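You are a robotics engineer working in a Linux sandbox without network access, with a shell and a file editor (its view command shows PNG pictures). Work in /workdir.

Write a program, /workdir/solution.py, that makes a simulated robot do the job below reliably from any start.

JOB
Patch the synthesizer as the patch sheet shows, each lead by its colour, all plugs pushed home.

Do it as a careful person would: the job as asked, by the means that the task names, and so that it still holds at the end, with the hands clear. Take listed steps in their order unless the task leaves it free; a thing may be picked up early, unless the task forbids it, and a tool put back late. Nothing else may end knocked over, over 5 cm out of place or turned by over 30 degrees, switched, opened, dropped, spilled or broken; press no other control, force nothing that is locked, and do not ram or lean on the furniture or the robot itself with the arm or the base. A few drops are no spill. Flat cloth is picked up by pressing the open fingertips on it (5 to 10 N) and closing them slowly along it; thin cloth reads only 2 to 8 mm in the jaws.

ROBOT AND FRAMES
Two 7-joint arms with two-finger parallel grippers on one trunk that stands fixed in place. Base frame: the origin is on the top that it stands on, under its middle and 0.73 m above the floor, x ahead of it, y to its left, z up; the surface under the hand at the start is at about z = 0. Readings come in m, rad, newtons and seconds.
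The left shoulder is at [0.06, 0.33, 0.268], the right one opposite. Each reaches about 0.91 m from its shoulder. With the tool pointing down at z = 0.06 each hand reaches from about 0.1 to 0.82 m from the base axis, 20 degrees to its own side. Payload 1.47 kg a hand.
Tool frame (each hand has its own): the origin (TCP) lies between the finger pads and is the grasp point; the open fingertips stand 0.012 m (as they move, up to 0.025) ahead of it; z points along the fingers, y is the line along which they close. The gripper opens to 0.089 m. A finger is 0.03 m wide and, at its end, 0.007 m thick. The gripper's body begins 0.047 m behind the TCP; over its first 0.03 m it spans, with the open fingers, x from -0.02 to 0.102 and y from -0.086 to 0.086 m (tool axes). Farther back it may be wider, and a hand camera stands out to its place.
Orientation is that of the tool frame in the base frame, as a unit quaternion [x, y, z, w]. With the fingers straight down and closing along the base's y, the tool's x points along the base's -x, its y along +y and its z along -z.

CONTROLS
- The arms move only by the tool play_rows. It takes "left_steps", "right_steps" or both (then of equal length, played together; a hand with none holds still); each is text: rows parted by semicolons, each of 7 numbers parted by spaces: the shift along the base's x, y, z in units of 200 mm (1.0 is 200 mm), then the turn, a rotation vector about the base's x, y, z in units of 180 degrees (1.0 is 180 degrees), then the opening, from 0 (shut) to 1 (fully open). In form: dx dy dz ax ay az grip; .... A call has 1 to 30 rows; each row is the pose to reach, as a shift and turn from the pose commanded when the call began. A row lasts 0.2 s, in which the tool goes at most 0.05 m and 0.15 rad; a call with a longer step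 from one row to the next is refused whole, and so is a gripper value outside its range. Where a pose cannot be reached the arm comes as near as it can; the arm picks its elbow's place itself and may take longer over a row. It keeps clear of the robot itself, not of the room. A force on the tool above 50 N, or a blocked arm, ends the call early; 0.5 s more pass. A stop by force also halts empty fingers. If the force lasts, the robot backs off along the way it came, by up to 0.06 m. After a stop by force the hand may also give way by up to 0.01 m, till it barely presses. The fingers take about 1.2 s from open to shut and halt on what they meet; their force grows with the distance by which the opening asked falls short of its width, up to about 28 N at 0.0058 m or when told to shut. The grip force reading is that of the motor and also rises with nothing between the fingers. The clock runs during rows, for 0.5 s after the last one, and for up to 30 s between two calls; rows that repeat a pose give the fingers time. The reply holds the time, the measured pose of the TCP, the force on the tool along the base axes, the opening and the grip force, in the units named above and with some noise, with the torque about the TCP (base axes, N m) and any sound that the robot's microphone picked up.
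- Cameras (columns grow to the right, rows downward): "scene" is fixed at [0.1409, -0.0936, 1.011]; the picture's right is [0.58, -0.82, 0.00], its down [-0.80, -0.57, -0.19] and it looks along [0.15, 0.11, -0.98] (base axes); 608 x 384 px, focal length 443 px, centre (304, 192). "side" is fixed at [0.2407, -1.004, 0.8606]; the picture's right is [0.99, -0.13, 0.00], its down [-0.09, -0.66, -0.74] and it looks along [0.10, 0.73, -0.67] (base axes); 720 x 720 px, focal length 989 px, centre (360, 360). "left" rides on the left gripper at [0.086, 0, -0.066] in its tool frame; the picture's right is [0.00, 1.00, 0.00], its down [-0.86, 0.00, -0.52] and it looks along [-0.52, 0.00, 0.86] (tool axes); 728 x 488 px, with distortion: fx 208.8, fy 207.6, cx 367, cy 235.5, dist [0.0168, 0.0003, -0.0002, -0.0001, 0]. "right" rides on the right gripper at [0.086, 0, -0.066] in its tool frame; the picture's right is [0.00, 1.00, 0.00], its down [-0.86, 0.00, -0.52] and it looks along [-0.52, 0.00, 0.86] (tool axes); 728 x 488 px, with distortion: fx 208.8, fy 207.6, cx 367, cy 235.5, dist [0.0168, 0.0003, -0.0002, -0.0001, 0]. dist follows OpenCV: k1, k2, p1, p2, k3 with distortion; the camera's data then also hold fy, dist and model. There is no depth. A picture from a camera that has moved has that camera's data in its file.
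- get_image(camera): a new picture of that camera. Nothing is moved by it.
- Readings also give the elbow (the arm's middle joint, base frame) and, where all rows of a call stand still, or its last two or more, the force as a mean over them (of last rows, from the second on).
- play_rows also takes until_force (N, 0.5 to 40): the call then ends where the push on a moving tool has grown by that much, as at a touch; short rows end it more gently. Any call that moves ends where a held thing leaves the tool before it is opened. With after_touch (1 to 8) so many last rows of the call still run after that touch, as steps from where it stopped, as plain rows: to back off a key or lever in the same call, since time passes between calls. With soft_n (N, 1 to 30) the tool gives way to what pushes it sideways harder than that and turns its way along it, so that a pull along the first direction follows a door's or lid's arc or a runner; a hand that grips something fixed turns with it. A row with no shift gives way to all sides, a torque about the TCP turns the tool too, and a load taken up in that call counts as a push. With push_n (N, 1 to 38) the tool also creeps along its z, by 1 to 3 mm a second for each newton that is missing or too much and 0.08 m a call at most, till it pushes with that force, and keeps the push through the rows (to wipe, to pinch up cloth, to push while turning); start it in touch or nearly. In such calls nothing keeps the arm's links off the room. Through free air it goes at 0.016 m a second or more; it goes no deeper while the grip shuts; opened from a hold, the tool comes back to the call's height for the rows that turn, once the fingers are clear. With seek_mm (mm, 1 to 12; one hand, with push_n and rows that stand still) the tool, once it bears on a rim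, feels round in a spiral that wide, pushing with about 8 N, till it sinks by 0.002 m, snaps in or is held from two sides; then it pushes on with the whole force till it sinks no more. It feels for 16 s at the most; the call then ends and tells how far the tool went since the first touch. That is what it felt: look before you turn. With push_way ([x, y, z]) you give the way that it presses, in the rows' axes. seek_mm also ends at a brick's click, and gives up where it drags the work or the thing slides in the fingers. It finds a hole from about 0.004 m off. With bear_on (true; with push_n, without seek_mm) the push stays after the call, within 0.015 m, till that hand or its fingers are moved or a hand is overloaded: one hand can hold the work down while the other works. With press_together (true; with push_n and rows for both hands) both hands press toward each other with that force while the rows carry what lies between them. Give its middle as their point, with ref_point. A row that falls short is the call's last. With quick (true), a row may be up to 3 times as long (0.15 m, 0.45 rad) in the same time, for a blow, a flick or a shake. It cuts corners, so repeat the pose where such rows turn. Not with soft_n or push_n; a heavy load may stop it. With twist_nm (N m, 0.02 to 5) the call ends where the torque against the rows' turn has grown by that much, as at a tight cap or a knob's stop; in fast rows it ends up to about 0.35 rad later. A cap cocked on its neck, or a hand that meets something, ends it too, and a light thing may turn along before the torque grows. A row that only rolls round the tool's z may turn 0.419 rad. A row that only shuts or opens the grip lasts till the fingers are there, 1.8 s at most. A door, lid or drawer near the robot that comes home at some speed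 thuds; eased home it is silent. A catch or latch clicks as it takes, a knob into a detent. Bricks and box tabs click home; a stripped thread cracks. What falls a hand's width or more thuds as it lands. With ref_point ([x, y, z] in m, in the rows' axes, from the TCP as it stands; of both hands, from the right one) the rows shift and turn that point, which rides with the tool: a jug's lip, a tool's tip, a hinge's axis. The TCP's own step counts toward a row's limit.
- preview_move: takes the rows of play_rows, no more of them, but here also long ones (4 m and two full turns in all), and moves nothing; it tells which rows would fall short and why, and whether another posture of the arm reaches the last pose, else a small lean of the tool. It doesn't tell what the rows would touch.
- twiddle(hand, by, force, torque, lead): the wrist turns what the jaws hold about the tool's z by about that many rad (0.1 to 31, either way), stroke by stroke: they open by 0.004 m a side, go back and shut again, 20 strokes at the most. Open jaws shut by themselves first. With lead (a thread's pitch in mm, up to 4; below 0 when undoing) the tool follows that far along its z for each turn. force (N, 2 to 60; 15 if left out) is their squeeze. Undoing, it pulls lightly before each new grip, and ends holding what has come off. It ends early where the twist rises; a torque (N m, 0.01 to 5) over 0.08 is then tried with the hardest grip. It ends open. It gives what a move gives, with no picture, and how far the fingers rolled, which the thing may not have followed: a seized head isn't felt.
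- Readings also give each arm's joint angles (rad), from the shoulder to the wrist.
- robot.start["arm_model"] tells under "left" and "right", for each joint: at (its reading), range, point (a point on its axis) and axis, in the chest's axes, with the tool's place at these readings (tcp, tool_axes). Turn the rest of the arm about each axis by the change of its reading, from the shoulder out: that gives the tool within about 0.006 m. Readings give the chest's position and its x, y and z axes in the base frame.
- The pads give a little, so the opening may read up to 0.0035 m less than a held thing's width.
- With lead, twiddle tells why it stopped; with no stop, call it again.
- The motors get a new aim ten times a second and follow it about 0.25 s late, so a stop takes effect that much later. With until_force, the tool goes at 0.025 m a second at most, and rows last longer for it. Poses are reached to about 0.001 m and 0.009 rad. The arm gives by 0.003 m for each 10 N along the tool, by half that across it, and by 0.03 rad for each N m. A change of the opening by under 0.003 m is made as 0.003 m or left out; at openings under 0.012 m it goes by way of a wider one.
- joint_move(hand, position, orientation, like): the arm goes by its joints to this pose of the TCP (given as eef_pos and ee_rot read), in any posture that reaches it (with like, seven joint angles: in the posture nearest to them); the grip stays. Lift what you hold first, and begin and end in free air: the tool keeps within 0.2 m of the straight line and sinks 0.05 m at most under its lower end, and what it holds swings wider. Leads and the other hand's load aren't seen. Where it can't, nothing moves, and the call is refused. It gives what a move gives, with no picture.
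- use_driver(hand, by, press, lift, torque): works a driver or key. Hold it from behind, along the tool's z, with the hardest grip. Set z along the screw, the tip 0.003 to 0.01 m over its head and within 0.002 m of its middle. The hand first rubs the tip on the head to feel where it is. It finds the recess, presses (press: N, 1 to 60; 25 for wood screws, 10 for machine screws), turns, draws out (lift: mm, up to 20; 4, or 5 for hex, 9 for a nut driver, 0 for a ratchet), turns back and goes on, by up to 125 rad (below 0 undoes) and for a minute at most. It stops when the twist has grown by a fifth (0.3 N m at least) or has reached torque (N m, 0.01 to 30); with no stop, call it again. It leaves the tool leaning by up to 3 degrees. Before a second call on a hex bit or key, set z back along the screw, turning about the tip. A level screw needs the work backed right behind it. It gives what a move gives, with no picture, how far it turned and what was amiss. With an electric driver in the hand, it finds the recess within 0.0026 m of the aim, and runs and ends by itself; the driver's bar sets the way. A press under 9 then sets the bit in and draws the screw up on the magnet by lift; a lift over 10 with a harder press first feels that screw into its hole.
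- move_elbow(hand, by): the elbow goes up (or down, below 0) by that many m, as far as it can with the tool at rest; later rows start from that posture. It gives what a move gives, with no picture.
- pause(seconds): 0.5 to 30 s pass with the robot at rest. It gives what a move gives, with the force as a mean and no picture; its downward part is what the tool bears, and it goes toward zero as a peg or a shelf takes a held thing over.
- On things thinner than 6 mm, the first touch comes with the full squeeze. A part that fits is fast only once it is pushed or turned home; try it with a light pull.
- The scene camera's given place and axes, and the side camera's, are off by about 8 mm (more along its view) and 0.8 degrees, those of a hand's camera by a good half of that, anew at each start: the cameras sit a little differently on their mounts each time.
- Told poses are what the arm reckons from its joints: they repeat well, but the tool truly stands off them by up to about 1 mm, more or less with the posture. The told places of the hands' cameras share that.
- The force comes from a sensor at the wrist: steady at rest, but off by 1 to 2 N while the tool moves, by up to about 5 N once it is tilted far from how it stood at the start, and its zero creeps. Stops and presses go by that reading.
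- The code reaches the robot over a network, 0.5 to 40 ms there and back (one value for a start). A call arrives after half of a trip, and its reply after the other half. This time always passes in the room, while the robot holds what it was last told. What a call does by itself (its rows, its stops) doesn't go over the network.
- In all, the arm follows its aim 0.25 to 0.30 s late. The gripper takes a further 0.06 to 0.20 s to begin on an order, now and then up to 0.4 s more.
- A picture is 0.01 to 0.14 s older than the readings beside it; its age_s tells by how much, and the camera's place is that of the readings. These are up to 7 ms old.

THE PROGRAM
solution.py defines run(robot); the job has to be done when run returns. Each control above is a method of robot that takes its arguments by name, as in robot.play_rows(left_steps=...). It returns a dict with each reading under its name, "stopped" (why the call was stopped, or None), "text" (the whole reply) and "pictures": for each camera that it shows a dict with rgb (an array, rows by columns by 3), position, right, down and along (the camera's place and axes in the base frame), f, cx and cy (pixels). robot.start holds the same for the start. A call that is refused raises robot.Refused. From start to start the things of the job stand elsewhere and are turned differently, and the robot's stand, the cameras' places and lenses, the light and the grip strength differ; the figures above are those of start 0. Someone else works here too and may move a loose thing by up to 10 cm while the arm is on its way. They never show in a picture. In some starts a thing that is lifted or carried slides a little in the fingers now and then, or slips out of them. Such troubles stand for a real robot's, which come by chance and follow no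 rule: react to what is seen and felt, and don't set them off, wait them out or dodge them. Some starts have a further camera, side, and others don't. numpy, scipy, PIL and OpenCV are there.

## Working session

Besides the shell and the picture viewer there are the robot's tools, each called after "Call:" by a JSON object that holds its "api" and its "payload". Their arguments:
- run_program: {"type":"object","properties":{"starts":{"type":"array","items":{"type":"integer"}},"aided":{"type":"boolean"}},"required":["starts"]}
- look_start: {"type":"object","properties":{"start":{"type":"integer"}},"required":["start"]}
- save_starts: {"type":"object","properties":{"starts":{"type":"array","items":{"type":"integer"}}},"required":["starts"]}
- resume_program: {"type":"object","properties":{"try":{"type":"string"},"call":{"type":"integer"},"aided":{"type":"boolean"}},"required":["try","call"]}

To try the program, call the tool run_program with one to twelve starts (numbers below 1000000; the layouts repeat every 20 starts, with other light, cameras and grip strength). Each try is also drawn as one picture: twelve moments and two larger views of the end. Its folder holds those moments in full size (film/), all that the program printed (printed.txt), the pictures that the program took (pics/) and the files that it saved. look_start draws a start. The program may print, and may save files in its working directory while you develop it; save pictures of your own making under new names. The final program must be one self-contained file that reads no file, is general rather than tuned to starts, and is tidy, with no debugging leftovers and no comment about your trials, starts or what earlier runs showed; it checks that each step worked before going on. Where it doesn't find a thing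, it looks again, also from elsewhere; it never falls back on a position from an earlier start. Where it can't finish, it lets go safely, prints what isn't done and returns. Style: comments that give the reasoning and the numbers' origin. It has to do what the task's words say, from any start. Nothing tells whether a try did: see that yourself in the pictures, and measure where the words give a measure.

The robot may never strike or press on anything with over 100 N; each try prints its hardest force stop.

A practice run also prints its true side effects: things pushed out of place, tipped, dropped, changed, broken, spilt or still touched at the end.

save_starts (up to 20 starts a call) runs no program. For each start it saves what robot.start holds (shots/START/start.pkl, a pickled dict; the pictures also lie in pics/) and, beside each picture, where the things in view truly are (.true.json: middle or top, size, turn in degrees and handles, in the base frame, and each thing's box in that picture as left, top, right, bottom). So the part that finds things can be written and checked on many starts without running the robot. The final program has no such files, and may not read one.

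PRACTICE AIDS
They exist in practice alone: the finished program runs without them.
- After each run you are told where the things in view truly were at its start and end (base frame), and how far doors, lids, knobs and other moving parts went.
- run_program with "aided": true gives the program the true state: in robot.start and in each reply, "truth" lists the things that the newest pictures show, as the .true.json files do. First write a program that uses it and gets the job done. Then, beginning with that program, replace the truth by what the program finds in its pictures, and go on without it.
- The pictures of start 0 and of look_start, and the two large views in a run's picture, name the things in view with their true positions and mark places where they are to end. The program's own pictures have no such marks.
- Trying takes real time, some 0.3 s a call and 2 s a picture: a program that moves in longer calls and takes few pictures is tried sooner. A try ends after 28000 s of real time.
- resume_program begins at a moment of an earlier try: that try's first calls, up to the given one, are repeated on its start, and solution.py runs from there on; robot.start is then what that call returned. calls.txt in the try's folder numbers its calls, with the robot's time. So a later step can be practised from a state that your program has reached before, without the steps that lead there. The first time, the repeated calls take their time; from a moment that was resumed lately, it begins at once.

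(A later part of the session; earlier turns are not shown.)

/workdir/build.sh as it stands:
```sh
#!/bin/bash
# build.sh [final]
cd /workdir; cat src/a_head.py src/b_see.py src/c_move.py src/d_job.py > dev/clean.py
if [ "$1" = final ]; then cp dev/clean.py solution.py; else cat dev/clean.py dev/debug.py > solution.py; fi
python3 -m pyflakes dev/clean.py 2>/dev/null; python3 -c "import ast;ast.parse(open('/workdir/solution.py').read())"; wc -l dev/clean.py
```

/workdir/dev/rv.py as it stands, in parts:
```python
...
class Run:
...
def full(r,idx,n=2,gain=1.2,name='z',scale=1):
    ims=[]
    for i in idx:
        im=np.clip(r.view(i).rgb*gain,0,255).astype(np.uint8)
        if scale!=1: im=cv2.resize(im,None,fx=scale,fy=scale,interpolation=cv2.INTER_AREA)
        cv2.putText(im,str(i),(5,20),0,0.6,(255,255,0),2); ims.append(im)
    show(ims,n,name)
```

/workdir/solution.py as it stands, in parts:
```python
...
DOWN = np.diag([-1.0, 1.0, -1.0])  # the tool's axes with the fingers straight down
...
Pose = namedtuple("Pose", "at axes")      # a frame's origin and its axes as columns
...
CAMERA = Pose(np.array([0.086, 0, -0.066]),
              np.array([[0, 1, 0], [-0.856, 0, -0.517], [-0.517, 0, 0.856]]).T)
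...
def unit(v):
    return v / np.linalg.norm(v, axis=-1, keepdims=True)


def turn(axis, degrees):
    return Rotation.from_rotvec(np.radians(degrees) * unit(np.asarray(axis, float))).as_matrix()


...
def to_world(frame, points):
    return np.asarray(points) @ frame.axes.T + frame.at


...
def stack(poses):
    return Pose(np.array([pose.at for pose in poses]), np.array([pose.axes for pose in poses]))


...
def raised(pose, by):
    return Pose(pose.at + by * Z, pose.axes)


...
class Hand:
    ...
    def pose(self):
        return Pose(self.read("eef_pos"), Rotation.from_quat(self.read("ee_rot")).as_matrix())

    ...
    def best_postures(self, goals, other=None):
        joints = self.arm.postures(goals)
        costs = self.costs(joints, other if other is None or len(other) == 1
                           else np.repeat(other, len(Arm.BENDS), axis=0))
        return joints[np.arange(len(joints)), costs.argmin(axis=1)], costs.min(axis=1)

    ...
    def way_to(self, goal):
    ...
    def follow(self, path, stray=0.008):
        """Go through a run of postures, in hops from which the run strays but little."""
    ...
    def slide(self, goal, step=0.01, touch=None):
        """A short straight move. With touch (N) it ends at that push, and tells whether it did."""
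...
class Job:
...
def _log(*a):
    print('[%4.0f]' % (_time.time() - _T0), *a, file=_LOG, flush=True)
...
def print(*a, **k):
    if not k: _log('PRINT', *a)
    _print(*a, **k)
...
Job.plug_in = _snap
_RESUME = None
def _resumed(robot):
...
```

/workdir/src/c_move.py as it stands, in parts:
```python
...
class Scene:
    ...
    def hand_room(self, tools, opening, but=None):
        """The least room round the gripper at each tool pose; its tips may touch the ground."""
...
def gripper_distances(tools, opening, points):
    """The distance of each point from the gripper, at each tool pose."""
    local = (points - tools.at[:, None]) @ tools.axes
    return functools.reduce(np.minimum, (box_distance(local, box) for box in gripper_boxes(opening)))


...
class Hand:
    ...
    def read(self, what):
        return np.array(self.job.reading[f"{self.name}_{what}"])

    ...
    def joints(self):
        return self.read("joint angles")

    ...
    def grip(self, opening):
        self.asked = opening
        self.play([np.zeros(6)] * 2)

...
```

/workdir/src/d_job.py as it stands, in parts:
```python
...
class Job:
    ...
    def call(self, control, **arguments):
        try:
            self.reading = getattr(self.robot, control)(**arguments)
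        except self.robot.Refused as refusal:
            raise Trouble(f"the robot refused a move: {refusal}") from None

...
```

View /workdir/runs/010_start0/film.png

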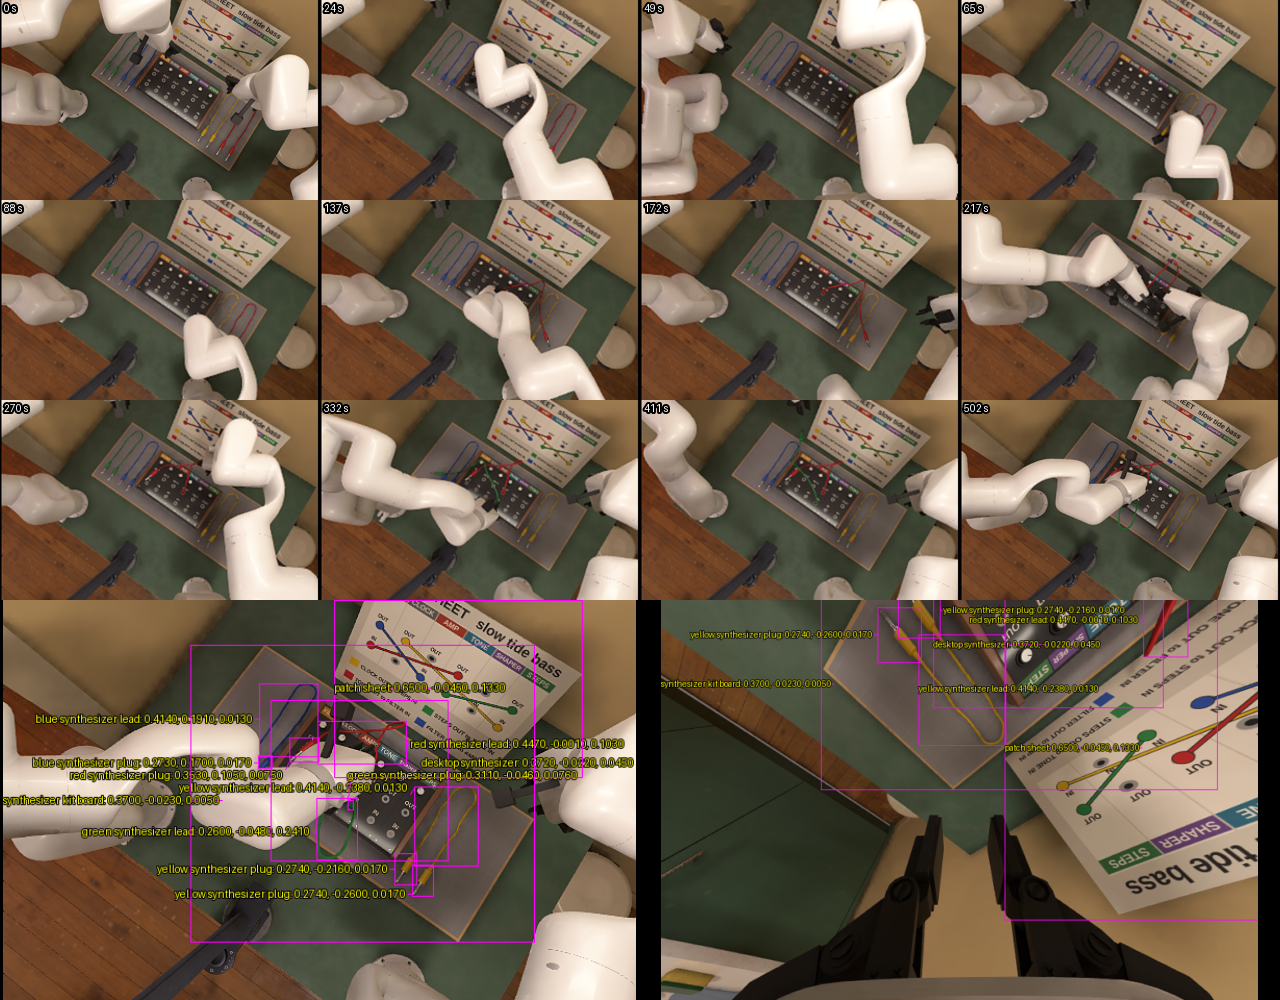

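```bash
cd /workdir && awk '/insert red \(.IN/,/SNAP 2/' runs/010_start0/log.txt | cut -c1-330; echo; awk '/insert green \(.IN/,/SNAP 3/' runs/010_start0/log.txt | cut -c1-330; ls runs/010_start0 runs/010_start0/film
```

```text
[ 177] insert red ('IN', 0)
[ 178]     joint r #139 t243 [0.3772, -0.1094, 0.2699] q [0.19 0.45 0.02 1.63 0.65 2.13 2.89] dq0.02 F [1.3, -1.3, -1.3] w 0.0151  
[ 180]     joint r #140 t245 [0.3297, 0.0459, 0.2828] q [0.79 0.13 0.02 1.71 0.25 1.54 2.74] dq0.02 F [0.4, -0.8, -0.5] w 0.0151  
[ 181]     joint r #141 t246 [0.3158, 0.083, 0.2791] q [0.88 0.08 0.09 1.78 0.09 1.34 2.78] dq0.09 F [-0.1, -0.3, -0.3] w 0.0151  
[ 182]     joint r #142 t246 [0.3094, 0.1015, 0.2696] q [ 0.93  0.08  0.13  1.83 -0.01  1.24  2.8 ] dq0.13 F [0.2, -0.3, -0.3] w 0.0151  
[ 184]     joint r #143 t248 [0.309, 0.1019, 0.1503] q [ 1.02  0.18  0.03  2.05 -0.01  0.91  2.8 ] dq0.03 F [0.4, -0.1, 0.2] w 0.0151  
[ 185]     play_ r #144 t249 [0.3087, 0.1013, 0.1377] q [ 1.02  0.21  0.03  2.06 -0.01  0.89  2.8 ]  F [-0.1, 0.0, -0.1] w 0.0151 4 
[ 186]     view 30 right [0.299 0.019 0.196]
[ 186]   probe c[0.3085 0.1011 0.1097] ax[-0.006 -0.005 -1.   ] [('r', [0.365, -0.048, 0.076], -98.0, 0), ('r', [0.308, 0.1, 0.109], 19.0, 1)]
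[ 192]     play_ r #145 t253 [0.3102, 0.1037, 0.1144] q [ 1.02  0.24  0.03  2.08 -0.01  0.81  2.81]  F [0.2, 0.0, 1.1] w 0.0151  ['the right tool went since the first touch: [0.0, 0.0008, -0.0088]', 'stopped in row 5 (right hand): it sank and bears again, or is held from two sides; the commanded pose is now the measured one']
[ 192]     view 31 right [0.3   0.021 0.172]
[ 192]   probe c[0.3103 0.1038 0.0864] ax[ 0.005  0.004 -1.   ] [('r', [0.365, -0.048, 0.076], -98.0, 0), ('r', [0.309, 0.102, 0.086], 19.0, 1)]
[ 193]     play_ r #146 t254 [0.3102, 0.1037, 0.1145] q [ 1.02  0.24  0.03  2.08 -0.01  0.81  2.81]  F [0.1, -0.3, 0.5] w 0.0259  
[ 193] push_home ('IN', 0)
[ 194]     joint r #147 t255 [0.3092, 0.1013, 0.1481] q [ 1.01  0.18  0.04  2.06 -0.01  0.9   2.8 ] dq0.04 F [0.1, -0.4, 0.2] w 0.0257  
[ 195]     play_ r #148 t256 [0.3087, 0.1022, 0.1488] q [ 1.01  0.19  0.04  2.05 -0.01  0.91  2.79]  F [0.2, -0.1, 0.0] w 0.0259  
[ 197]     play_ r #149 t257 [0.3087, 0.1021, 0.1487] q [ 1.01  0.19  0.04  2.05 -0.01  0.91  2.79]  F [0.3, -0.3, 0.0] w 0.0108  
[ 203]     play_ r #150 t262 [0.3098, 0.1017, 0.1277] q [ 1.01  0.21  0.04  2.1  -0.01  0.82  2.8 ]  F [-0.7, -1.4, 30.6] w 0.0097  ['heard: snap']
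[ 205]     play_ r #151 t264 [0.3095, 0.1015, 0.128] q [ 1.01  0.2   0.04  2.1  -0.01  0.82  2.8 ]  F [0.0, -0.2, -0.1] w 0.0257  
[ 205]   probe [('r', [0.365, -0.048, 0.076], -98.0, 0), ('r', [0.309, 0.102, 0.076], 22.0, 0)]
[ 206]     joint r #152 t265 [0.31, 0.1017, 0.2206] q [ 1.    0.09  0.05  1.96 -0.    1.07  2.8 ] dq0.05 F [0.0, 0.0, 0.4] w 0.0257  ['heard: pop']
[ 206]      TRUTH [('r', [0.366, -0.046, 0.076], -98.0, 0), ('r', [0.313, 0.14, 0.08], -121.0, 66)]
[ 206] SNAP 2 clock 264.6

[ 259] insert green ('IN', 3)
[ 261]     joint l #171 t323 [0.2964, 0.2629, 0.0687] q [-0.11  0.3   0.3   2.29  0.04  1.43 -2.91] dq0.00 F [-0.7, 0.1, 0.3] w 0.0151  
[ 262]     joint l #172 t324 [0.2512, 0.1858, 0.0966] q [ 0.21 -0.2   0.27  2.65  0.25  1.15 -2.85] dq0.03 F [-0.4, -0.5, 0.0] w 0.0151  
[ 263]     joint l #173 t325 [0.2375, 0.1528, 0.1118] q [ 0.37 -0.37  0.29  2.73  0.3   1.06 -2.74] dq0.02 F [-0.2, 0.5, -0.5] w 0.0151  
[ 265]     joint l #174 t326 [0.2309, 0.0861, 0.1106] q [ 0.7  -0.43  0.29  2.82  0.15  0.73 -2.37] dq0.01 F [-0.2, 0.1, 0.1] w 0.0151  
[ 266]     joint l #175 t328 [0.2379, 0.053, 0.1228] q [ 0.77 -0.41  0.33  2.8  -0.05  0.62 -2.13] dq0.03 F [0.2, 0.2, -1.3] w 0.0151  
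[ 268]     joint l #176 t329 [0.2621, -0.0015, 0.1616] q [ 1.15 -0.32  0.02  2.66 -0.68  0.65 -1.59] dq0.02 F [0.5, -0.2, -0.7] w 0.0151  
[ 269]     joint l #177 t330 [0.2877, -0.0449, 0.1427] q [ 1.17 -0.1   0.04  2.54 -1.16  0.65 -1.15] dq0.04 F [0.6, -0.6, -0.6] w 0.0151  
[ 271]     play_ l #178 t332 [0.2879, -0.045, 0.1322] q [ 1.17 -0.07  0.04  2.54 -1.2   0.63 -1.11]  F [0.8, -0.9, -0.5] w 0.0151 4 
[ 271]     view 36 left [ 0.177 -0.024  0.131]
[ 271]   probe c[ 0.3096 -0.0489  0.1107] ax[-0.001  0.002 -1.   ] [('g', [0.282, 0.253, 0.018], -153.0, 81), ('g', [0.31, -0.049, 0.109], -104.0, 1)]
[ 277]     play_ l #179 t336 [0.2878, -0.0433, 0.1058] q [ 1.2   0.04  0.09  2.53 -1.4   0.76 -0.83]  F [1.7, 0.1, 0.4] w 0.0151  ['the left tool went since the first touch: [-0.0006, 0.0016, -0.0226]', 'stopped in row 5 (left hand): it sank and bears again, or is held from two sides; the commanded pose is now the measured one']
[ 278]     view 37 left [ 0.178 -0.027  0.091]
[ 278]   probe c[ 0.3122 -0.0464  0.0873] ax[ 0.127  0.003 -0.992] [('g', [0.281, 0.253, 0.018], -153.0, 80), ('g', [0.311, -0.046, 0.086], -105.0, 1)]
[ 278]     play_ l #180 t337 [0.2878, -0.0433, 0.1058] q [ 1.2   0.04  0.09  2.53 -1.4   0.76 -0.83]  F [0.9, -1.0, -0.3] w 0.0259  
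[ 278] push_home ('IN', 3)
[ 278]     joint l #181 t338 [0.2904, -0.0444, 0.1139] q [ 1.15 -0.    0.06  2.52 -1.22  0.65 -1.06] dq0.06 F [1.0, -0.8, -0.4] w 0.0259  
[ 279]     joint l #182 t340 [0.2945, -0.045, 0.1215] q [ 1.12 -0.03  0.02  2.51 -0.96  0.57 -1.35] dq0.02 F [0.1, -0.4, -0.7] w 0.0259  
[ 279]     joint l #183 t340 [0.2979, -0.0467, 0.1299] q [ 1.11 -0.04 -0.    2.47 -0.66  0.57 -1.67] dq0.01 F [0.3, -0.4, -0.3] w 0.0259  
[ 280]     joint l #184 t342 [0.3024, -0.047, 0.1355] q [ 1.1  -0.03 -0.03  2.41 -0.39  0.63 -1.94] dq0.03 F [0.5, -0.4, 0.1] w 0.0259  
[ 281]     joint l #185 t343 [0.3058, -0.0477, 0.1421] q [ 1.09  0.   -0.05  2.33 -0.16  0.73 -2.16] dq0.05 F [-0.2, -0.3, -0.3] w 0.0259  
[ 281]     joint l #186 t344 [0.3097, -0.0485, 0.1481] q [ 1.06  0.05 -0.07  2.23  0.    0.86 -2.34] dq0.07 F [-0.2, 0.1, -0.3] w 0.0259  
[ 283]     play_ l #187 t344 [0.3097, -0.0485, 0.149] q [ 1.06  0.05 -0.07  2.23  0.    0.87 -2.33]  F [-0.5, 0.0, -0.4] w 0.0259  
[ 284]     play_ l #188 t346 [0.3098, -0.0484, 0.1491] q [ 1.06  0.04 -0.07  2.23  0.    0.87 -2.33]  F [0.1, 0.7, 0.4] w 0.01  
[ 288]     play_ l #189 t350 [0.3105, -0.047, 0.1275] q [ 1.05  0.08 -0.06  2.26 -0.    0.8  -2.32]  F [-1.1, 0.9, 28.6] w 0.0108  ['heard: snap']
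[ 290]     play_ l #190 t352 [0.31, -0.0466, 0.1281] q [ 1.04  0.08 -0.06  2.26 -0.    0.8  -2.31]  F [0.0, -0.2, 0.3] w 0.0259  
[ 290]   probe [('g', [0.283, 0.249, 0.019], -152.0, 78), ('g', [0.311, -0.046, 0.076], -105.0, 0)]
[ 291]     joint l #191 t354 [0.3095, -0.0468, 0.2183] q [ 1.03 -0.05 -0.04  2.13 -0.01  1.06 -2.31] dq0.04 F [-0.6, 0.0, -4.5] w 0.0259  
[ 291]      TRUTH [('g', [0.336, 0.164, 0.044], -109.0, 32), ('g', [0.312, -0.046, 0.076], -105.0, 1)]
[ 291] SNAP 3 clock 353.5
runs/010_start0:
calls.txt
film
film.png
log.txt
pics
printed.txt
snaps.pkl
solution.py
views.pkl

runs/010_start0/film:
00_0s.png
01_24s.png
02_49s.png
03_65s.png
04_88s.png
05_137s.png
06_172s.png
07_217s.png
08_270s.png
09_332s.png
10_411s.png
11_502s.png
```

```bash
cd /workdir && cat > /tmp/a.py <<'E'
exec(open('/workdir/dev/rv.py').read())
r=Run('010')
full(r,[30,31,36,37],gain=1.8)
E
python3 /tmp/a.py
```

```text
(no output)
```

View /workdir/mine/z.png

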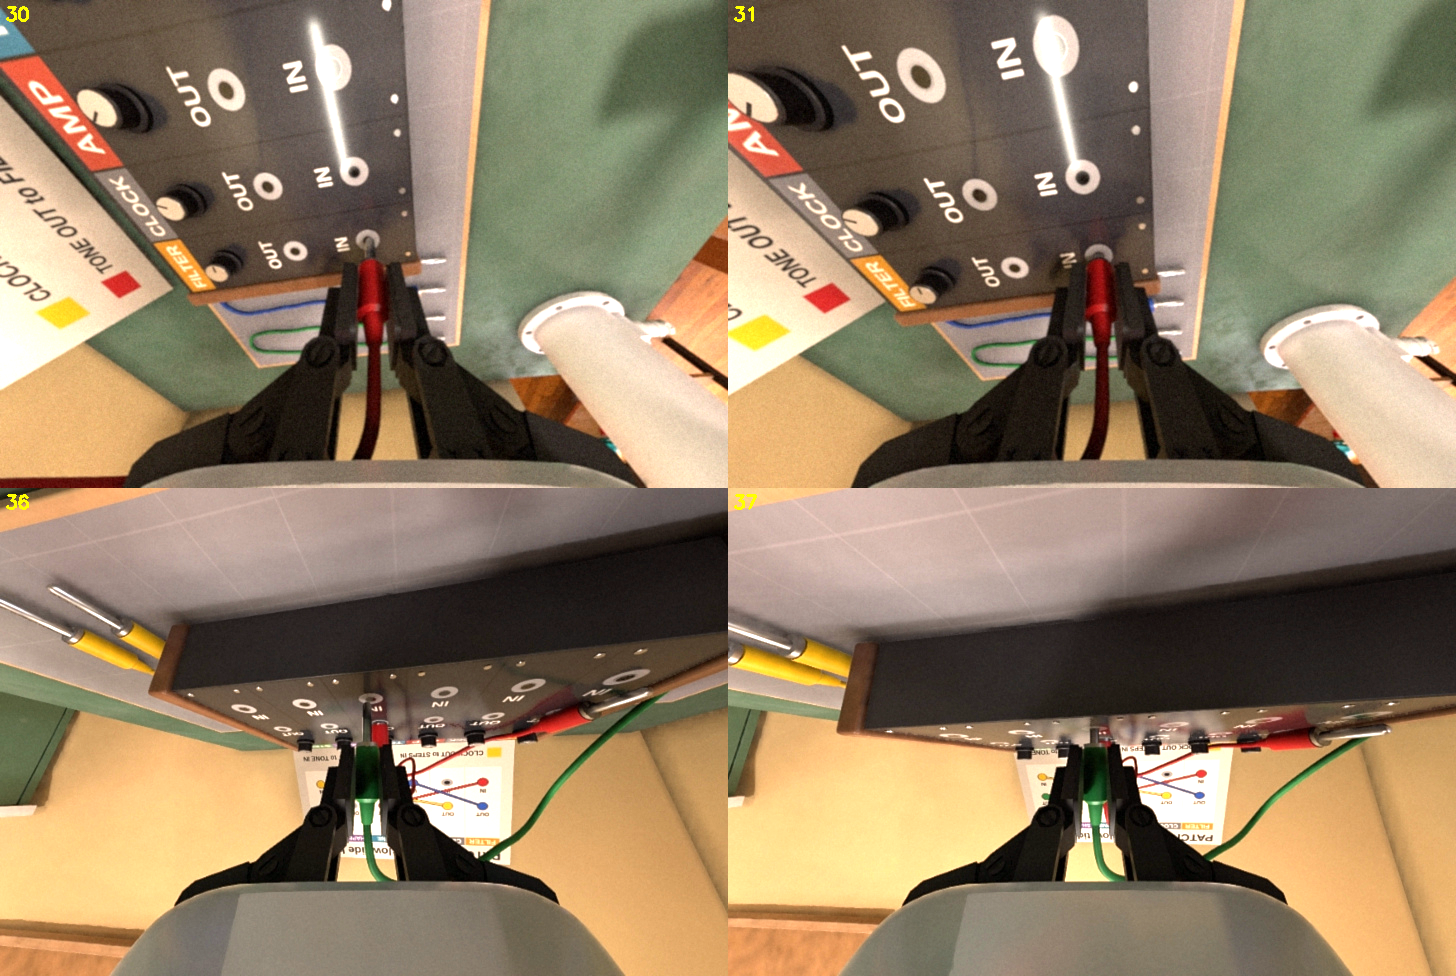

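```bash
cd /workdir && grep -n -E " (26[0-5]|35[0-4])\.[0-9]+" runs/010_start0/calls.txt | cut -c1-150 | head -30; head -3 runs/010_start0/calls.txt | cut -c1-200;  awk '/SNAP 3/,/SNAP 4/' runs/010_start0/log.txt | cut -c1-250 | tail -14
```

```text
194:194 261.7 s play_rows
195:195 263.5 s play_rows
196:196 263.5 s preview_move
197:197 264.6 s joint_move
198:198 264.6 s preview_move
245:245 350.2 s play_rows
246:246 352.5 s play_rows
247:247 352.5 s preview_move
248:248 353.5 s joint_move
249:249 353.5 s preview_move
1 1.8 s play_rows
2 3.5 s play_rows
3 5.5 s joint_move
[ 300]     joint l #203 t372 [0.54, 0.1898, 0.2263] q [0.1  0.22 0.05 1.78 0.3  1.32 0.48] dq0.05 F [-0.5, -0.7, 0.8] w 0.03  
[ 300]     joint l #204 t374 [0.5403, 0.1898, 0.0864] q [0.15 0.39 0.01 1.95 0.37 0.99 0.36] dq0.01 F [-0.4, -1.1, 1.3] w 0.03  
[ 300]     joint l #205 t374 [0.54, 0.1894, 0.0627] q [0.15 0.44 0.02 1.96 0.38 0.93 0.34] dq0.02 F [-0.5, -0.9, 1.4] w 0.03  
[ 301]     view 41 left [0.63  0.24  0.105]
[ 301]   <- fit_plug 0.0s ([41], 'green', 'c[0.5478 0.19   0.0117] ax[ 0.871  0.395 -0.292]', [[1.0, 0.69]])
[ 301]     play_ l #206 t376 [0.5397, 0.1889, 0.0466] q [0.16 0.47 0.02 1.97 0.39 0.9  0.35]  F [-0.7, -0.9, 0.5] w 0.03  
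[ 302]     play_ l #207 t378 [0.54, 0.1889, 0.0369] q [0.16 0.49 0.02 1.97 0.39 0.87 0.35]  F [0.1, -0.6, 1.6] w 0.03 3 ['stopped in row 7 (left hand): TOUCH']
[ 302]     play_ l #208 t378 [0.5398, 0.1888, 0.0378] q [0.16 0.48 0.02 1.97 0.39 0.88 0.35]  F [-0.6, -0.9, 1.0] w 0.03  
[ 302]   <- take TROUBLE something lies under the fingers [('y', [0.274, -0.216, 0.017], -90.0, 90), ('y', [0.274, -0.26, 0.017], -90.0, 90), ('g', [0.551, 0.192, 0.011], -69.0, 77), ('g', [0.311, -0.046, 0.076], -105.0, 1), ('r', [0.366, -0.047, 0.0
[ 302]   <- plug_in TROUBLE something lies under the fingers 
[ 302] PRINT The green lead: something lies under the fingers.
[ 303]     joint l #209 t380 [0.5401, 0.1888, 0.1797] q [0.15 0.26 0.   1.86 0.33 1.2  0.47] dq0.01 F [-0.7, -0.7, 1.0] w 0.03  
[ 303]     joint l #210 t380 [0.54, 0.1889, 0.2265] q [0.15 0.22 0.   1.78 0.31 1.32 0.5 ] dq0.01 F [-0.8, -0.9, 0.4] w 0.03  
[ 303] SNAP 4 clock 380.4
```

```bash
cd /workdir && cat > rs <<'E'
#!/bin/bash
# rs RUN SNAP [extra.py]: build a debug solution that resumes from a snapshot; prints the call number
cd /workdir; ./build.sh >/dev/null
python3 - "$@" <<'P'
import sys,glob,pickle
d=glob.glob('/workdir/runs/%s*'%sys.argv[1])[0]; s=pickle.load(open(d+'/snaps.pkl','rb'))[int(sys.argv[2])]
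t=open('solution.py').read().replace('_RESUME = None','_RESUME = %r'%pickle.dumps(s))
if len(sys.argv)>3: t+=open(sys.argv[3]).read()
open('solution.py','w').write(t)
n=[l.split() for l in open(d+'/calls.txt')]
print(d.split('/')[-1],'clock',s['clock'],[(a[0],a[3]) for a in n if abs(float(a[1])-s['clock'])<0.06])
P
E
chmod +x rs; cat > dev/e1.py <<'E'

def _shots(job, tag, cams=('side', 'left', 'right', 'scene')):
    for c in cams:
        try: cv2.imwrite('x_%s_%s.png' % (tag, c), job.robot.get_image(camera=c)['pictures'][c]['rgb'][..., ::-1])
        except Exception as e: _log(c, e)
def _exp(job):
    h = job.right; o = h.other
    tgt = h.pose.at + 0.05 * Z
    eye = tgt + np.array([-0.03, 0.2, 0.05]); 
    axes = turn(Z, 80) @ turn(Y, -40) @ DOWN
    best = None
    for yaw in range(0, 360, 15):
        for pitch in (-50, -40, -30, -20):
            axes = turn(Z, yaw) @ turn(Y, pitch) @ DOWN
            look = axes @ CAMERA.axes @ unit(np.array([0, -0.4, 1]))
            eye = tgt - 0.22 * look
            at = eye - axes @ CAMERA.at
            q, c = o.best_postures(stack([Pose(at, axes)]))
            pts = to_world(Pose(at, axes), o.outline)
            if np.isfinite(c[0]) and pts[:, 2].min() > 0.185 and o.way_to(q[0]) is not None:
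                c = c[0] + 3 * abs(look[2])
                if best is None or c < best[0]: best = (c, q[0], look)
    _log(best)
    if best: o.follow(o.way_to(best[1]))
    _shots(job, 0)
    for i in range(1, 6):
        h.slide(raised(h.pose, 0.02), touch=3); _shots(job, i)
Job.patch_all = _exp
E
./rs 010 2 dev/e1.py
```

```text
010_start0 clock 264.6 [('197', 'joint_move'), ('198', 'preview_move')]
```

Call:
{"api": "resume_program", "payload": {"try": "010_start0", "call": 196, "aided": true}}

```text
start 0: the program ran to its end; ended at 271 s after 29 calls; force stops 0; side effects: modular red is still touched; picture: runs/011_start0/film.png
truly, at the start (base frame, m): yellow synthesizer lead middle [0.414, -0.238, 0.013]; yellow synthesizer plug middle [0.274, -0.216, 0.017], turned -90.0 degrees; yellow synthesizer plug middle [0.274, -0.26, 0.017], turned -90.0 degrees; green synthesizer lead middle [0.414, 0.287, 0.013]; green synthesizer plug middle [0.273, 0.309, 0.017], turned -90.0 degrees; green synthesizer plug middle [0.273, 0.265, 0.017], turned -90.0 degrees; red synthesizer lead middle [0.414, -0.333, 0.013]; red synthesizer plug middle [0.274, -0.311, 0.017], turned -90.0 degrees; red synthesizer plug middle [0.274, -0.355, 0.017], turned -90.0 degrees; blue synthesizer lead middle [0.414, 0.192, 0.013]; blue synthesizer plug middle [0.273, 0.214, 0.017], turned -90.0 degrees; blue synthesizer plug middle [0.273, 0.17, 0.017], turned -90.0 degrees; desktop synthesizer middle [0.37, -0.023, 0.045], turned -90.0 degrees; synthesizer kit board middle [0.37, -0.023, 0.005], turned -90.0 degrees; patch sheet middle [0.65, -0.045, 0.133], turned -91.0 degrees
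truly, at the end (base frame, m): yellow synthesizer lead middle [0.414, -0.238, 0.013]; yellow synthesizer plug middle [0.274, -0.216, 0.017], turned -90.0 degrees; yellow synthesizer plug middle [0.274, -0.26, 0.017], turned -90.0 degrees; green synthesizer lead middle [0.414, 0.287, 0.013]; green synthesizer plug middle [0.273, 0.309, 0.017], turned -90.0 degrees; green synthesizer plug middle [0.273, 0.265, 0.017], turned -90.0 degrees; red synthesizer lead middle [0.377, 0.051, 0.18]; red synthesizer plug middle [0.365, -0.048, 0.076], turned -98.0 degrees; red synthesizer plug middle [0.31, 0.102, 0.076], turned 20.0 degrees; blue synthesizer lead middle [0.414, 0.192, 0.013]; blue synthesizer plug middle [0.273, 0.214, 0.017], turned -90.0 degrees; blue synthesizer plug middle [0.273, 0.17, 0.017], turned -90.0 degrees; desktop synthesizer middle [0.37, -0.023, 0.045], turned -90.0 degrees; synthesizer kit board middle [0.37, -0.023, 0.005], turned -90.0 degrees; patch sheet middle [0.65, -0.045, 0.133], turned -91.0 degrees
```

```bash
cd /workdir && cut -c1-220 runs/011*/log.txt | tail; python3 - <<'E'
import cv2,numpy as np
d='runs/011_start0/'
ims=[]
for i in (0,2,5):
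    a=cv2.imread(d+f'x_{i}_left.png'); b=cv2.imread(d+f'x_{i}_side.png'); c=cv2.imread(d+f'x_{i}_right.png')
    a=cv2.resize(a[0:330,180:560],(560,488)); b=cv2.resize(b[60:400,250:590],(488,488)); c=cv2.resize(c,(728,488))[:,60:668]
    ims.append(np.hstack([a,b,c]))
cv2.imwrite('mine/z.png',np.clip(np.vstack(ims)*1.6,0,255).astype(np.uint8))
E
```

```text
[ 153] None
[ 157]     play_ r #1 t265 [0.3056, 0.0945, 0.1267] q [ 1.01  0.2   0.04  2.11 -0.01  0.84  2.8 ]  F [0.1, 0.0, 0.1] w 0.0257 3 
[ 161]     play_ r #2 t267 [0.3057, 0.094, 0.1447] q [ 1.    0.17  0.04  2.09 -0.01  0.89  2.79]  F [-0.2, -0.2, -2.2] w 0.0257 3 ['stopped in row 3 (right hand): TOUCH']
[ 164]     play_ r #3 t268 [0.3062, 0.0939, 0.1472] q [ 1.    0.16  0.04  2.08 -0.01  0.9   2.79]  F [0.2, -0.2, -0.7] w 0.0257 3 ['stopped in row 2 (right hand): TOUCH']
[ 167]     play_ r #4 t270 [0.3056, 0.0933, 0.1494] q [ 1.    0.16  0.04  2.08 -0.01  0.9   2.79]  F [-0.1, 0.0, -0.8] w 0.0257 3 ['stopped in row 2 (right hand): TOUCH']
[ 170]     play_ r #5 t271 [0.3056, 0.0939, 0.1509] q [ 1.    0.16  0.04  2.08 -0.01  0.91  2.8 ]  F [-0.2, -0.5, -2.1] w 0.0257 3 ['stopped in row 2 (right hand): TOUCH']
[ 172] END
```

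View /workdir/mine/z.png

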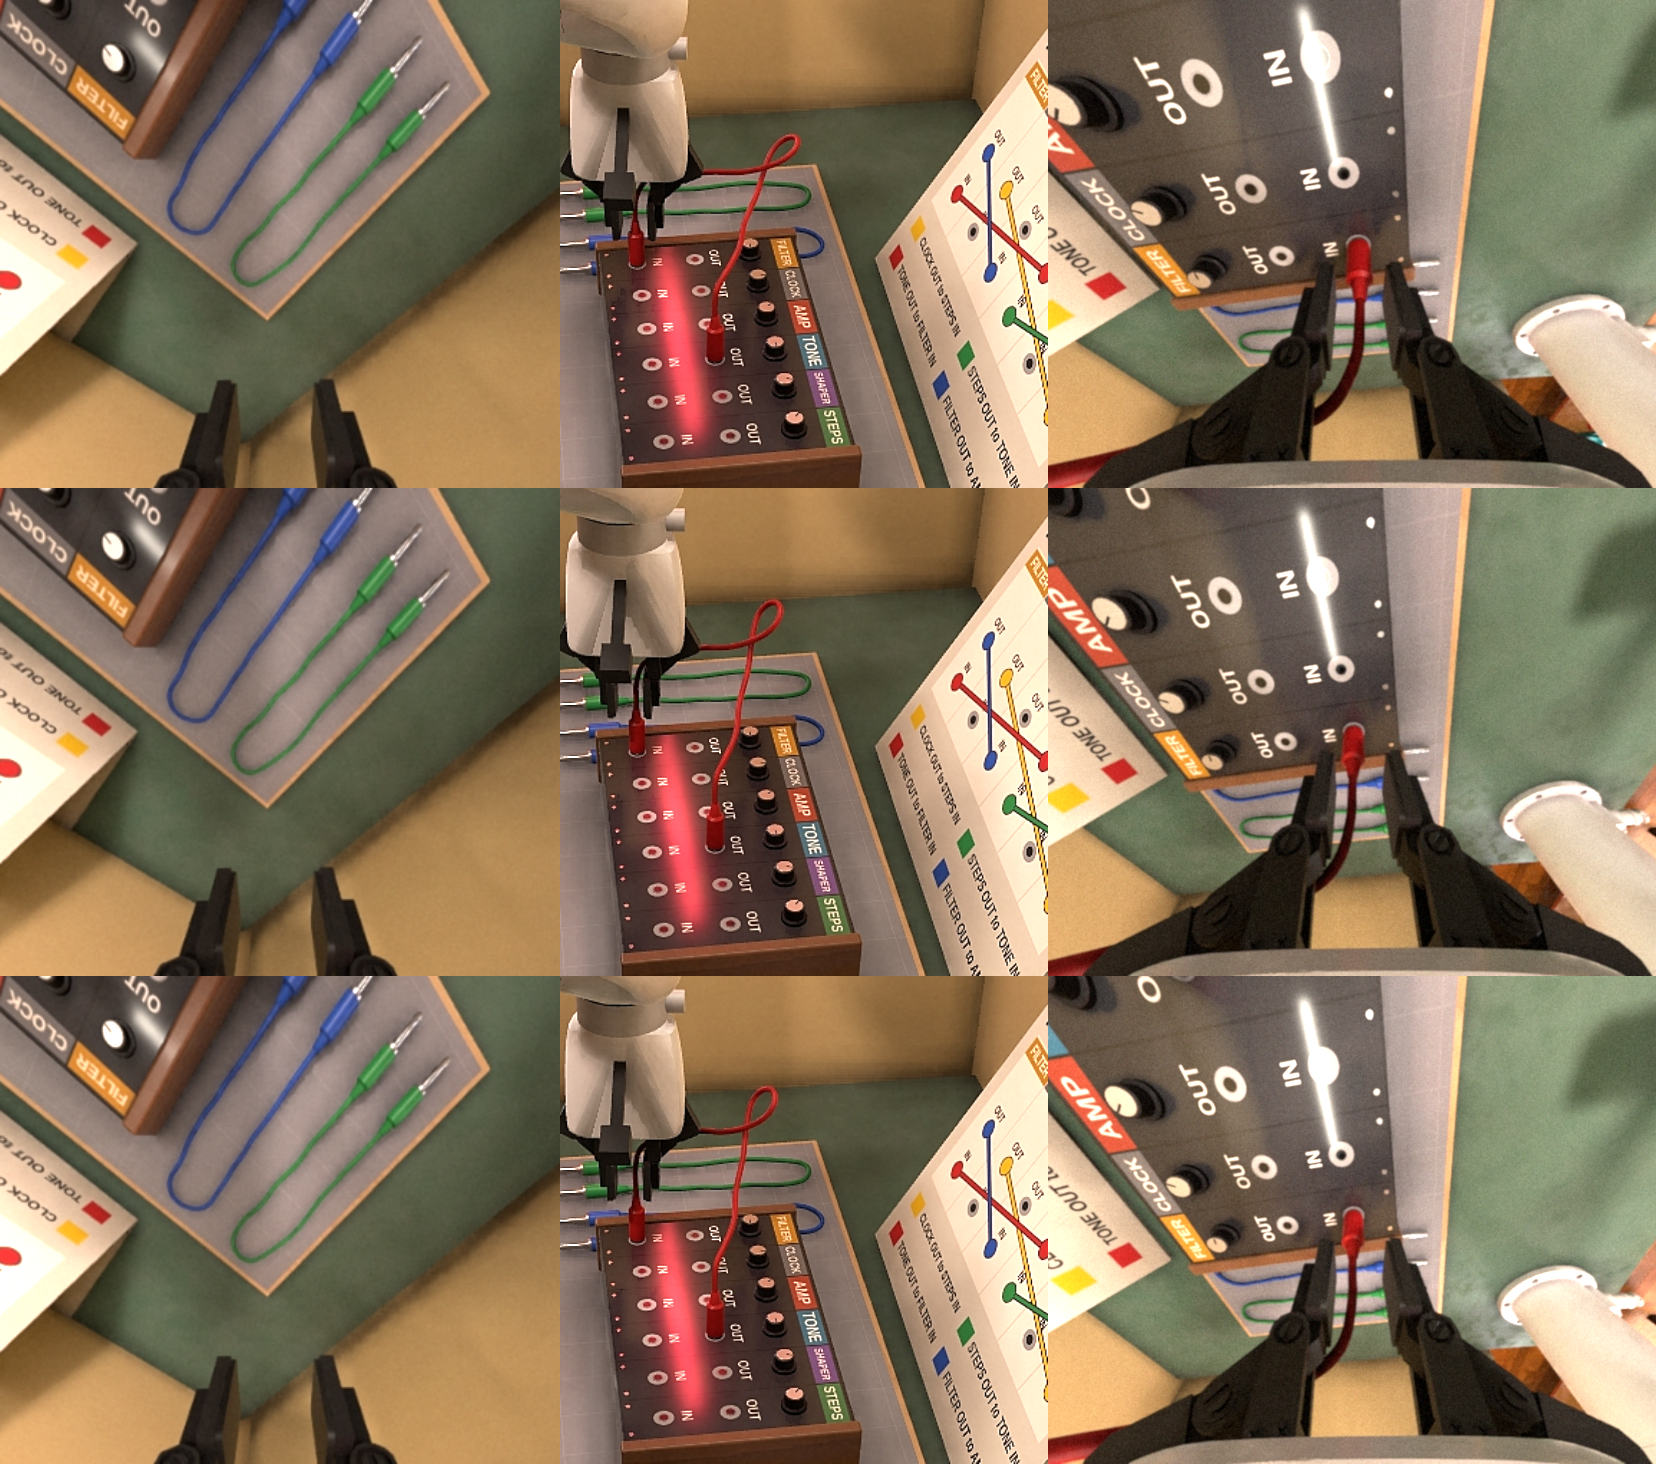

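```bash
cd /workdir && tail -32 runs/011_start0/calls.txt | head -14; ls runs/011_start0/pics | head -30; python3 - <<'E'
import json,glob
for f in sorted(glob.glob('/workdir/runs/011_start0/pics/*right.json')):
    d=json.load(open(f)); print(f[-16:], d['position'], d['along'])
for f in sorted(glob.glob('/workdir/runs/010_start0/pics/*right.json'))[-4:]:
    d=json.load(open(f)); print(f[-16:], d['position'], d['along'])
E
```

```text
194 261.7 s play_rows
195 263.5 s play_rows
196 263.5 s preview_move
197 263.7 s get_image
198 263.8 s get_image
199 263.8 s get_image
200 263.8 s get_image
201 265.4 s play_rows
202 265.4 s get_image
203 265.4 s get_image
204 265.4 s get_image
205 265.5 s get_image
206 267.1 s play_rows
207 267.1 s get_image
228_side.json
228_side.png
229_left.json
229_left.png
230_right.json
230_right.png
231_scene.json
231_scene.png
233_side.json
233_side.png
234_left.json
234_left.png
235_right.json
235_right.png
236_scene.json
236_scene.png
238_side.json
238_side.png
239_left.json
239_left.png
240_right.json
240_right.png
241_scene.json
241_scene.png
243_side.json
243_side.png
244_left.json
244_left.png
245_right.json
245_right.png
s/230_right.json [0.2939, 0.0145, 0.1934] [0.0996, 0.5257, -0.8448]
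s/235_right.json [0.2911, 0.009, 0.194] [0.0867, 0.5065, -0.8578]
s/240_right.json [0.2914, 0.0087, 0.2121] [0.0863, 0.5054, -0.8586]
s/245_right.json [0.292, 0.0083, 0.2142] [0.0872, 0.5069, -0.8575]
s/250_right.json [0.2914, 0.0079, 0.2165] [0.0867, 0.5065, -0.8579]
s/255_right.json [0.2912, 0.0084, 0.2182] [0.0865, 0.5058, -0.8583]
s/183_right.json [0.2639, -0.1612, 0.297] [0.5656, 0.5824, -0.5839]
s/206_right.json [0.3951, -0.1863, 0.321] [-0.5111, 0.6128, -0.6027]
s/214_right.json [0.2945, 0.0161, 0.2052] [0.0842, 0.5039, -0.8596]
s/217_right.json [0.295, 0.0179, 0.1811] [0.0936, 0.5102, -0.8549]
```

```bash
cd /workdir && cat > dev/e1.py <<'E'

def _shots(job, tag, cams=('side', 'left', 'right')):
    for c in cams:
        try: cv2.imwrite('x_%s_%s.png' % (tag, c), job.robot.get_image(camera=c)['pictures'][c]['rgb'][..., ::-1])
        except Exception as e: _log(c, e)
def _sync(h):
    h.job.call('joint_move', hand=h.name, position=(h.pose.at + 0.001 * Z).tolist(), orientation=Rotation.from_matrix(h.pose.axes).as_quat().tolist(), like=h.joints.tolist())
def _observe(o, tgt, want, dist=0.17):
    c = []
    for yaw in range(0, 360, 15):
        for pitch in (-60, -40, -20, 0, 20, 40, 60):
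          for roll in (-30, 0, 30):
            axes = turn(Z, yaw) @ turn(Y, pitch) @ turn(X, roll) @ DOWN
            at = tgt - dist * want - axes @ CAMERA.at
            l = want @ axes @ CAMERA.axes
            if l[2] > 0.6 and l[1] < 0 and l[1] / l[2] > -0.9 and o.scene.hand_room(stack([Pose(at, axes)]), 0.03)[0] > 0.03 and gripper_distances(stack([Pose(at, axes)]), 0.03, to_world(o.other.pose, o.other.outline)).min() > 0.03: c.append(Pose(at, axes))
    q, k = o.best_postures(stack(c)); _log(len(c), np.sort(k)[:5])
    seated = o.scene.seated; o.scene.seated = {}
    for i in np.argsort(k)[:20]:
        p = o.way_to(q[i]) if np.isfinite(k[i]) else None
        if p is not None: o.follow(p); break
    o.scene.seated = seated
def _exp(job):
    h = job.right; o = h.other
    _sync(h)
    _observe(o, h.pose.at + 0.04 * Z, unit(np.array([0.15, -1, -0.15])))
    _shots(job, 0)
    h.slide(raised(h.pose, 0.018), touch=3); _shots(job, 1)
    h.grip(0.06); _shots(job, 2)
    h.slide(raised(h.pose, 0.02), touch=3); _shots(job, 3)
    h.slide(Pose(h.pose.at + 0.03 * h.pose.axes[:, 0], h.pose.axes), touch=3); _shots(job, 4)
    h.slide(raised(h.pose, 0.04), touch=3); _shots(job, 5)
Job.patch_all = _exp
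E
./rs 010 2 dev/e1.py
```

```text
010_start0 clock 264.6 [('197', 'joint_move'), ('198', 'preview_move')]
```

Call:
{"api": "resume_program", "payload": {"try": "010_start0", "call": 195, "aided": true}}

```text
start 0: the program ran to its end; ended at 284 s after 30 calls; force stops 0; side effects: none; picture: runs/012_start0/film.png
truly, at the start (base frame, m): yellow synthesizer lead middle [0.414, -0.238, 0.013]; yellow synthesizer plug middle [0.274, -0.216, 0.017], turned -90.0 degrees; yellow synthesizer plug middle [0.274, -0.26, 0.017], turned -90.0 degrees; green synthesizer lead middle [0.414, 0.287, 0.013]; green synthesizer plug middle [0.273, 0.309, 0.017], turned -90.0 degrees; green synthesizer plug middle [0.273, 0.265, 0.017], turned -90.0 degrees; red synthesizer lead middle [0.414, -0.333, 0.013]; red synthesizer plug middle [0.274, -0.311, 0.017], turned -90.0 degrees; red synthesizer plug middle [0.274, -0.355, 0.017], turned -90.0 degrees; blue synthesizer lead middle [0.414, 0.192, 0.013]; blue synthesizer plug middle [0.273, 0.214, 0.017], turned -90.0 degrees; blue synthesizer plug middle [0.273, 0.17, 0.017], turned -90.0 degrees; desktop synthesizer middle [0.37, -0.023, 0.045], turned -90.0 degrees; synthesizer kit board middle [0.37, -0.023, 0.005], turned -90.0 degrees; patch sheet middle [0.65, -0.045, 0.133], turned -91.0 degrees
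truly, at the end (base frame, m): yellow synthesizer lead middle [0.414, -0.238, 0.013]; yellow synthesizer plug middle [0.274, -0.216, 0.017], turned -90.0 degrees; yellow synthesizer plug middle [0.274, -0.26, 0.017], turned -90.0 degrees; green synthesizer lead middle [0.414, 0.287, 0.013]; green synthesizer plug middle [0.273, 0.309, 0.017], turned -90.0 degrees; green synthesizer plug middle [0.273, 0.265, 0.017], turned -90.0 degrees; red synthesizer lead middle [0.385, 0.049, 0.175]; red synthesizer plug middle [0.365, -0.048, 0.076], turned -98.0 degrees; red synthesizer plug middle [0.31, 0.102, 0.076], turned 21.0 degrees; blue synthesizer lead middle [0.414, 0.192, 0.013]; blue synthesizer plug middle [0.273, 0.214, 0.017], turned -90.0 degrees; blue synthesizer plug middle [0.273, 0.17, 0.017], turned -90.0 degrees; desktop synthesizer middle [0.37, -0.023, 0.045], turned -90.0 degrees; synthesizer kit board middle [0.37, -0.023, 0.005], turned -90.0 degrees; patch sheet middle [0.65, -0.045, 0.133], turned -91.0 degrees
```

```bash
cd /workdir && cut -c1-220 runs/012*/log.txt | tail -14; python3 - <<'E'
import cv2,numpy as np
d='runs/012_start0/'
ims=[cv2.resize(cv2.imread(d+f'x_{i}_left.png')[0:300,180:560],(532,420),interpolation=cv2.INTER_CUBIC) for i in range(6)]
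cv2.imwrite('mine/z.png',(255*(np.vstack([np.hstack(ims[:3]),np.hstack(ims[3:])])/255.)**0.6).astype(np.uint8))
E
```

```text
[ 110]     joint r #1 t264 [0.3096, 0.1013, 0.1291] q [ 1.01  0.2   0.04  2.1  -0.01  0.82  2.8 ] dq0.00 F [-0.1, -0.2, -0.1] w 0.0257  
[ 110] 7 [0.     0.1073 0.2632    inf    inf]
[ 111]     joint l #2 t266 [0.4377, 0.2712, 0.2774] q [ 0.08 -0.3   0.    2.21  0.13  1.26 -1.4 ] dq0.02 F [-0.2, -0.6, 0.3] w 0.03  
[ 112]     joint l #3 t268 [0.4248, 0.2546, 0.2438] q [ 0.04 -0.32  0.02  2.33  0.26  1.18 -0.51] dq0.04 F [-0.2, -0.5, 0.8] w 0.03  
[ 113]     joint l #4 t270 [0.4117, 0.2432, 0.2125] q [ 0.06 -0.32 -0.    2.43  0.38  1.1   0.39] dq0.01 F [-0.4, -0.9, 0.8] w 0.03  
[ 115]     joint l #5 t271 [0.3969, 0.2359, 0.1821] q [ 0.03 -0.33  0.    2.55  0.51  1.02  1.27] dq0.01 F [-0.1, -1.0, 0.9] w 0.03  
[ 116]     joint l #6 t273 [0.3809, 0.2329, 0.153] q [-0.01 -0.34  0.03  2.66  0.64  0.94  2.16] dq0.03 F [-0.6, -1.3, 1.2] w 0.03  
[ 117]     joint l #7 t274 [0.3705, 0.2343, 0.1365] q [-0.02 -0.34  0.03  2.72  0.71  0.9   2.66] dq0.03 F [-0.3, -1.3, 1.2] w 0.03  
[ 119]     play_ r #8 t276 [0.3087, 0.1002, 0.1443] q [ 1.01  0.18  0.04  2.09 -0.01  0.86  2.8 ]  F [-0.6, -0.8, -2.5] w 0.0251 3 ['stopped in row 3 (right hand): TOUCH']
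[ 122]     play_ r #9 t278 [0.3088, 0.1001, 0.1442] q [ 1.01  0.18  0.04  2.09 -0.01  0.86  2.8 ]  F [-0.2, -0.2, 0.0] w 0.0605  
[ 125]     play_ r #10 t279 [0.3087, 0.0997, 0.1642] q [ 1.    0.14  0.04  2.06 -0.    0.92  2.8 ]  F [-0.4, -0.4, -0.8] w 0.0605 3 
[ 127]     play_ r #11 t281 [0.3033, 0.0706, 0.1642] q [0.99 0.06 0.04 2.17 0.   0.89 2.78]  F [0.2, -0.1, 0.1] w 0.0605 3 
[ 130]     play_ r #12 t284 [0.3038, 0.0709, 0.2039] q [0.98 0.01 0.04 2.11 0.   1.   2.77]  F [0.0, -0.1, -0.1] w 0.0605 3 
[ 131] END
```

View /workdir/mine/z.png

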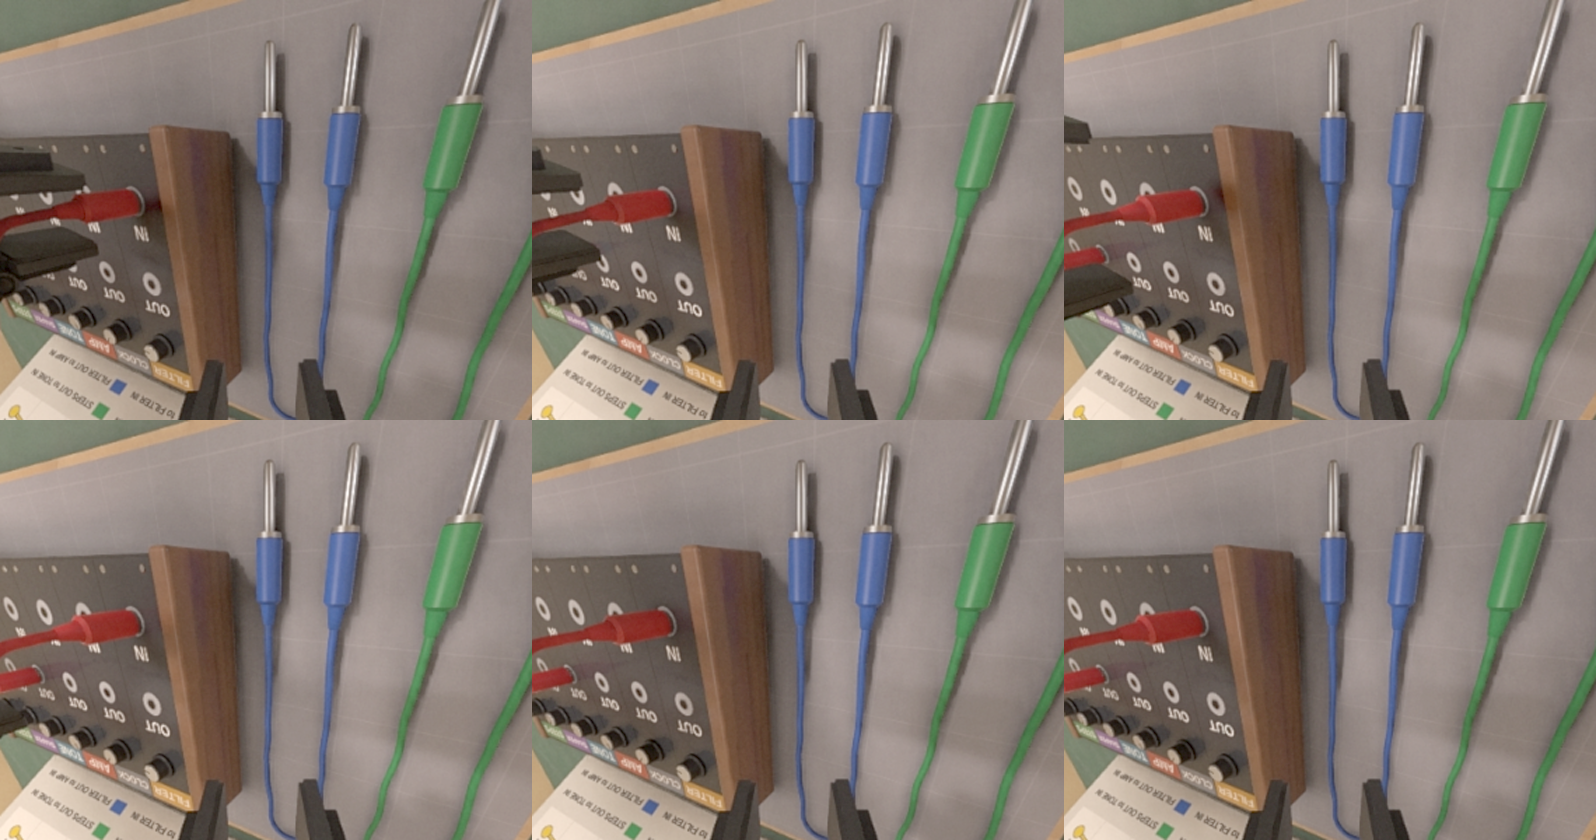

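```bash
cd /workdir && python3 - <<'E'
import cv2,numpy as np
d='runs/012_start0/'
ims=[cv2.resize(np.rot90(cv2.imread(d+f'x_{i}_left.png')[20:380,0:300],-1),(504,420),interpolation=cv2.INTER_CUBIC) for i in range(6)]
cv2.imwrite('mine/z.png',(255*(np.vstack([np.hstack(ims[:3]),np.hstack(ims[3:])])/255.)**0.5).astype(np.uint8))
E
```

```text
(no output)
```

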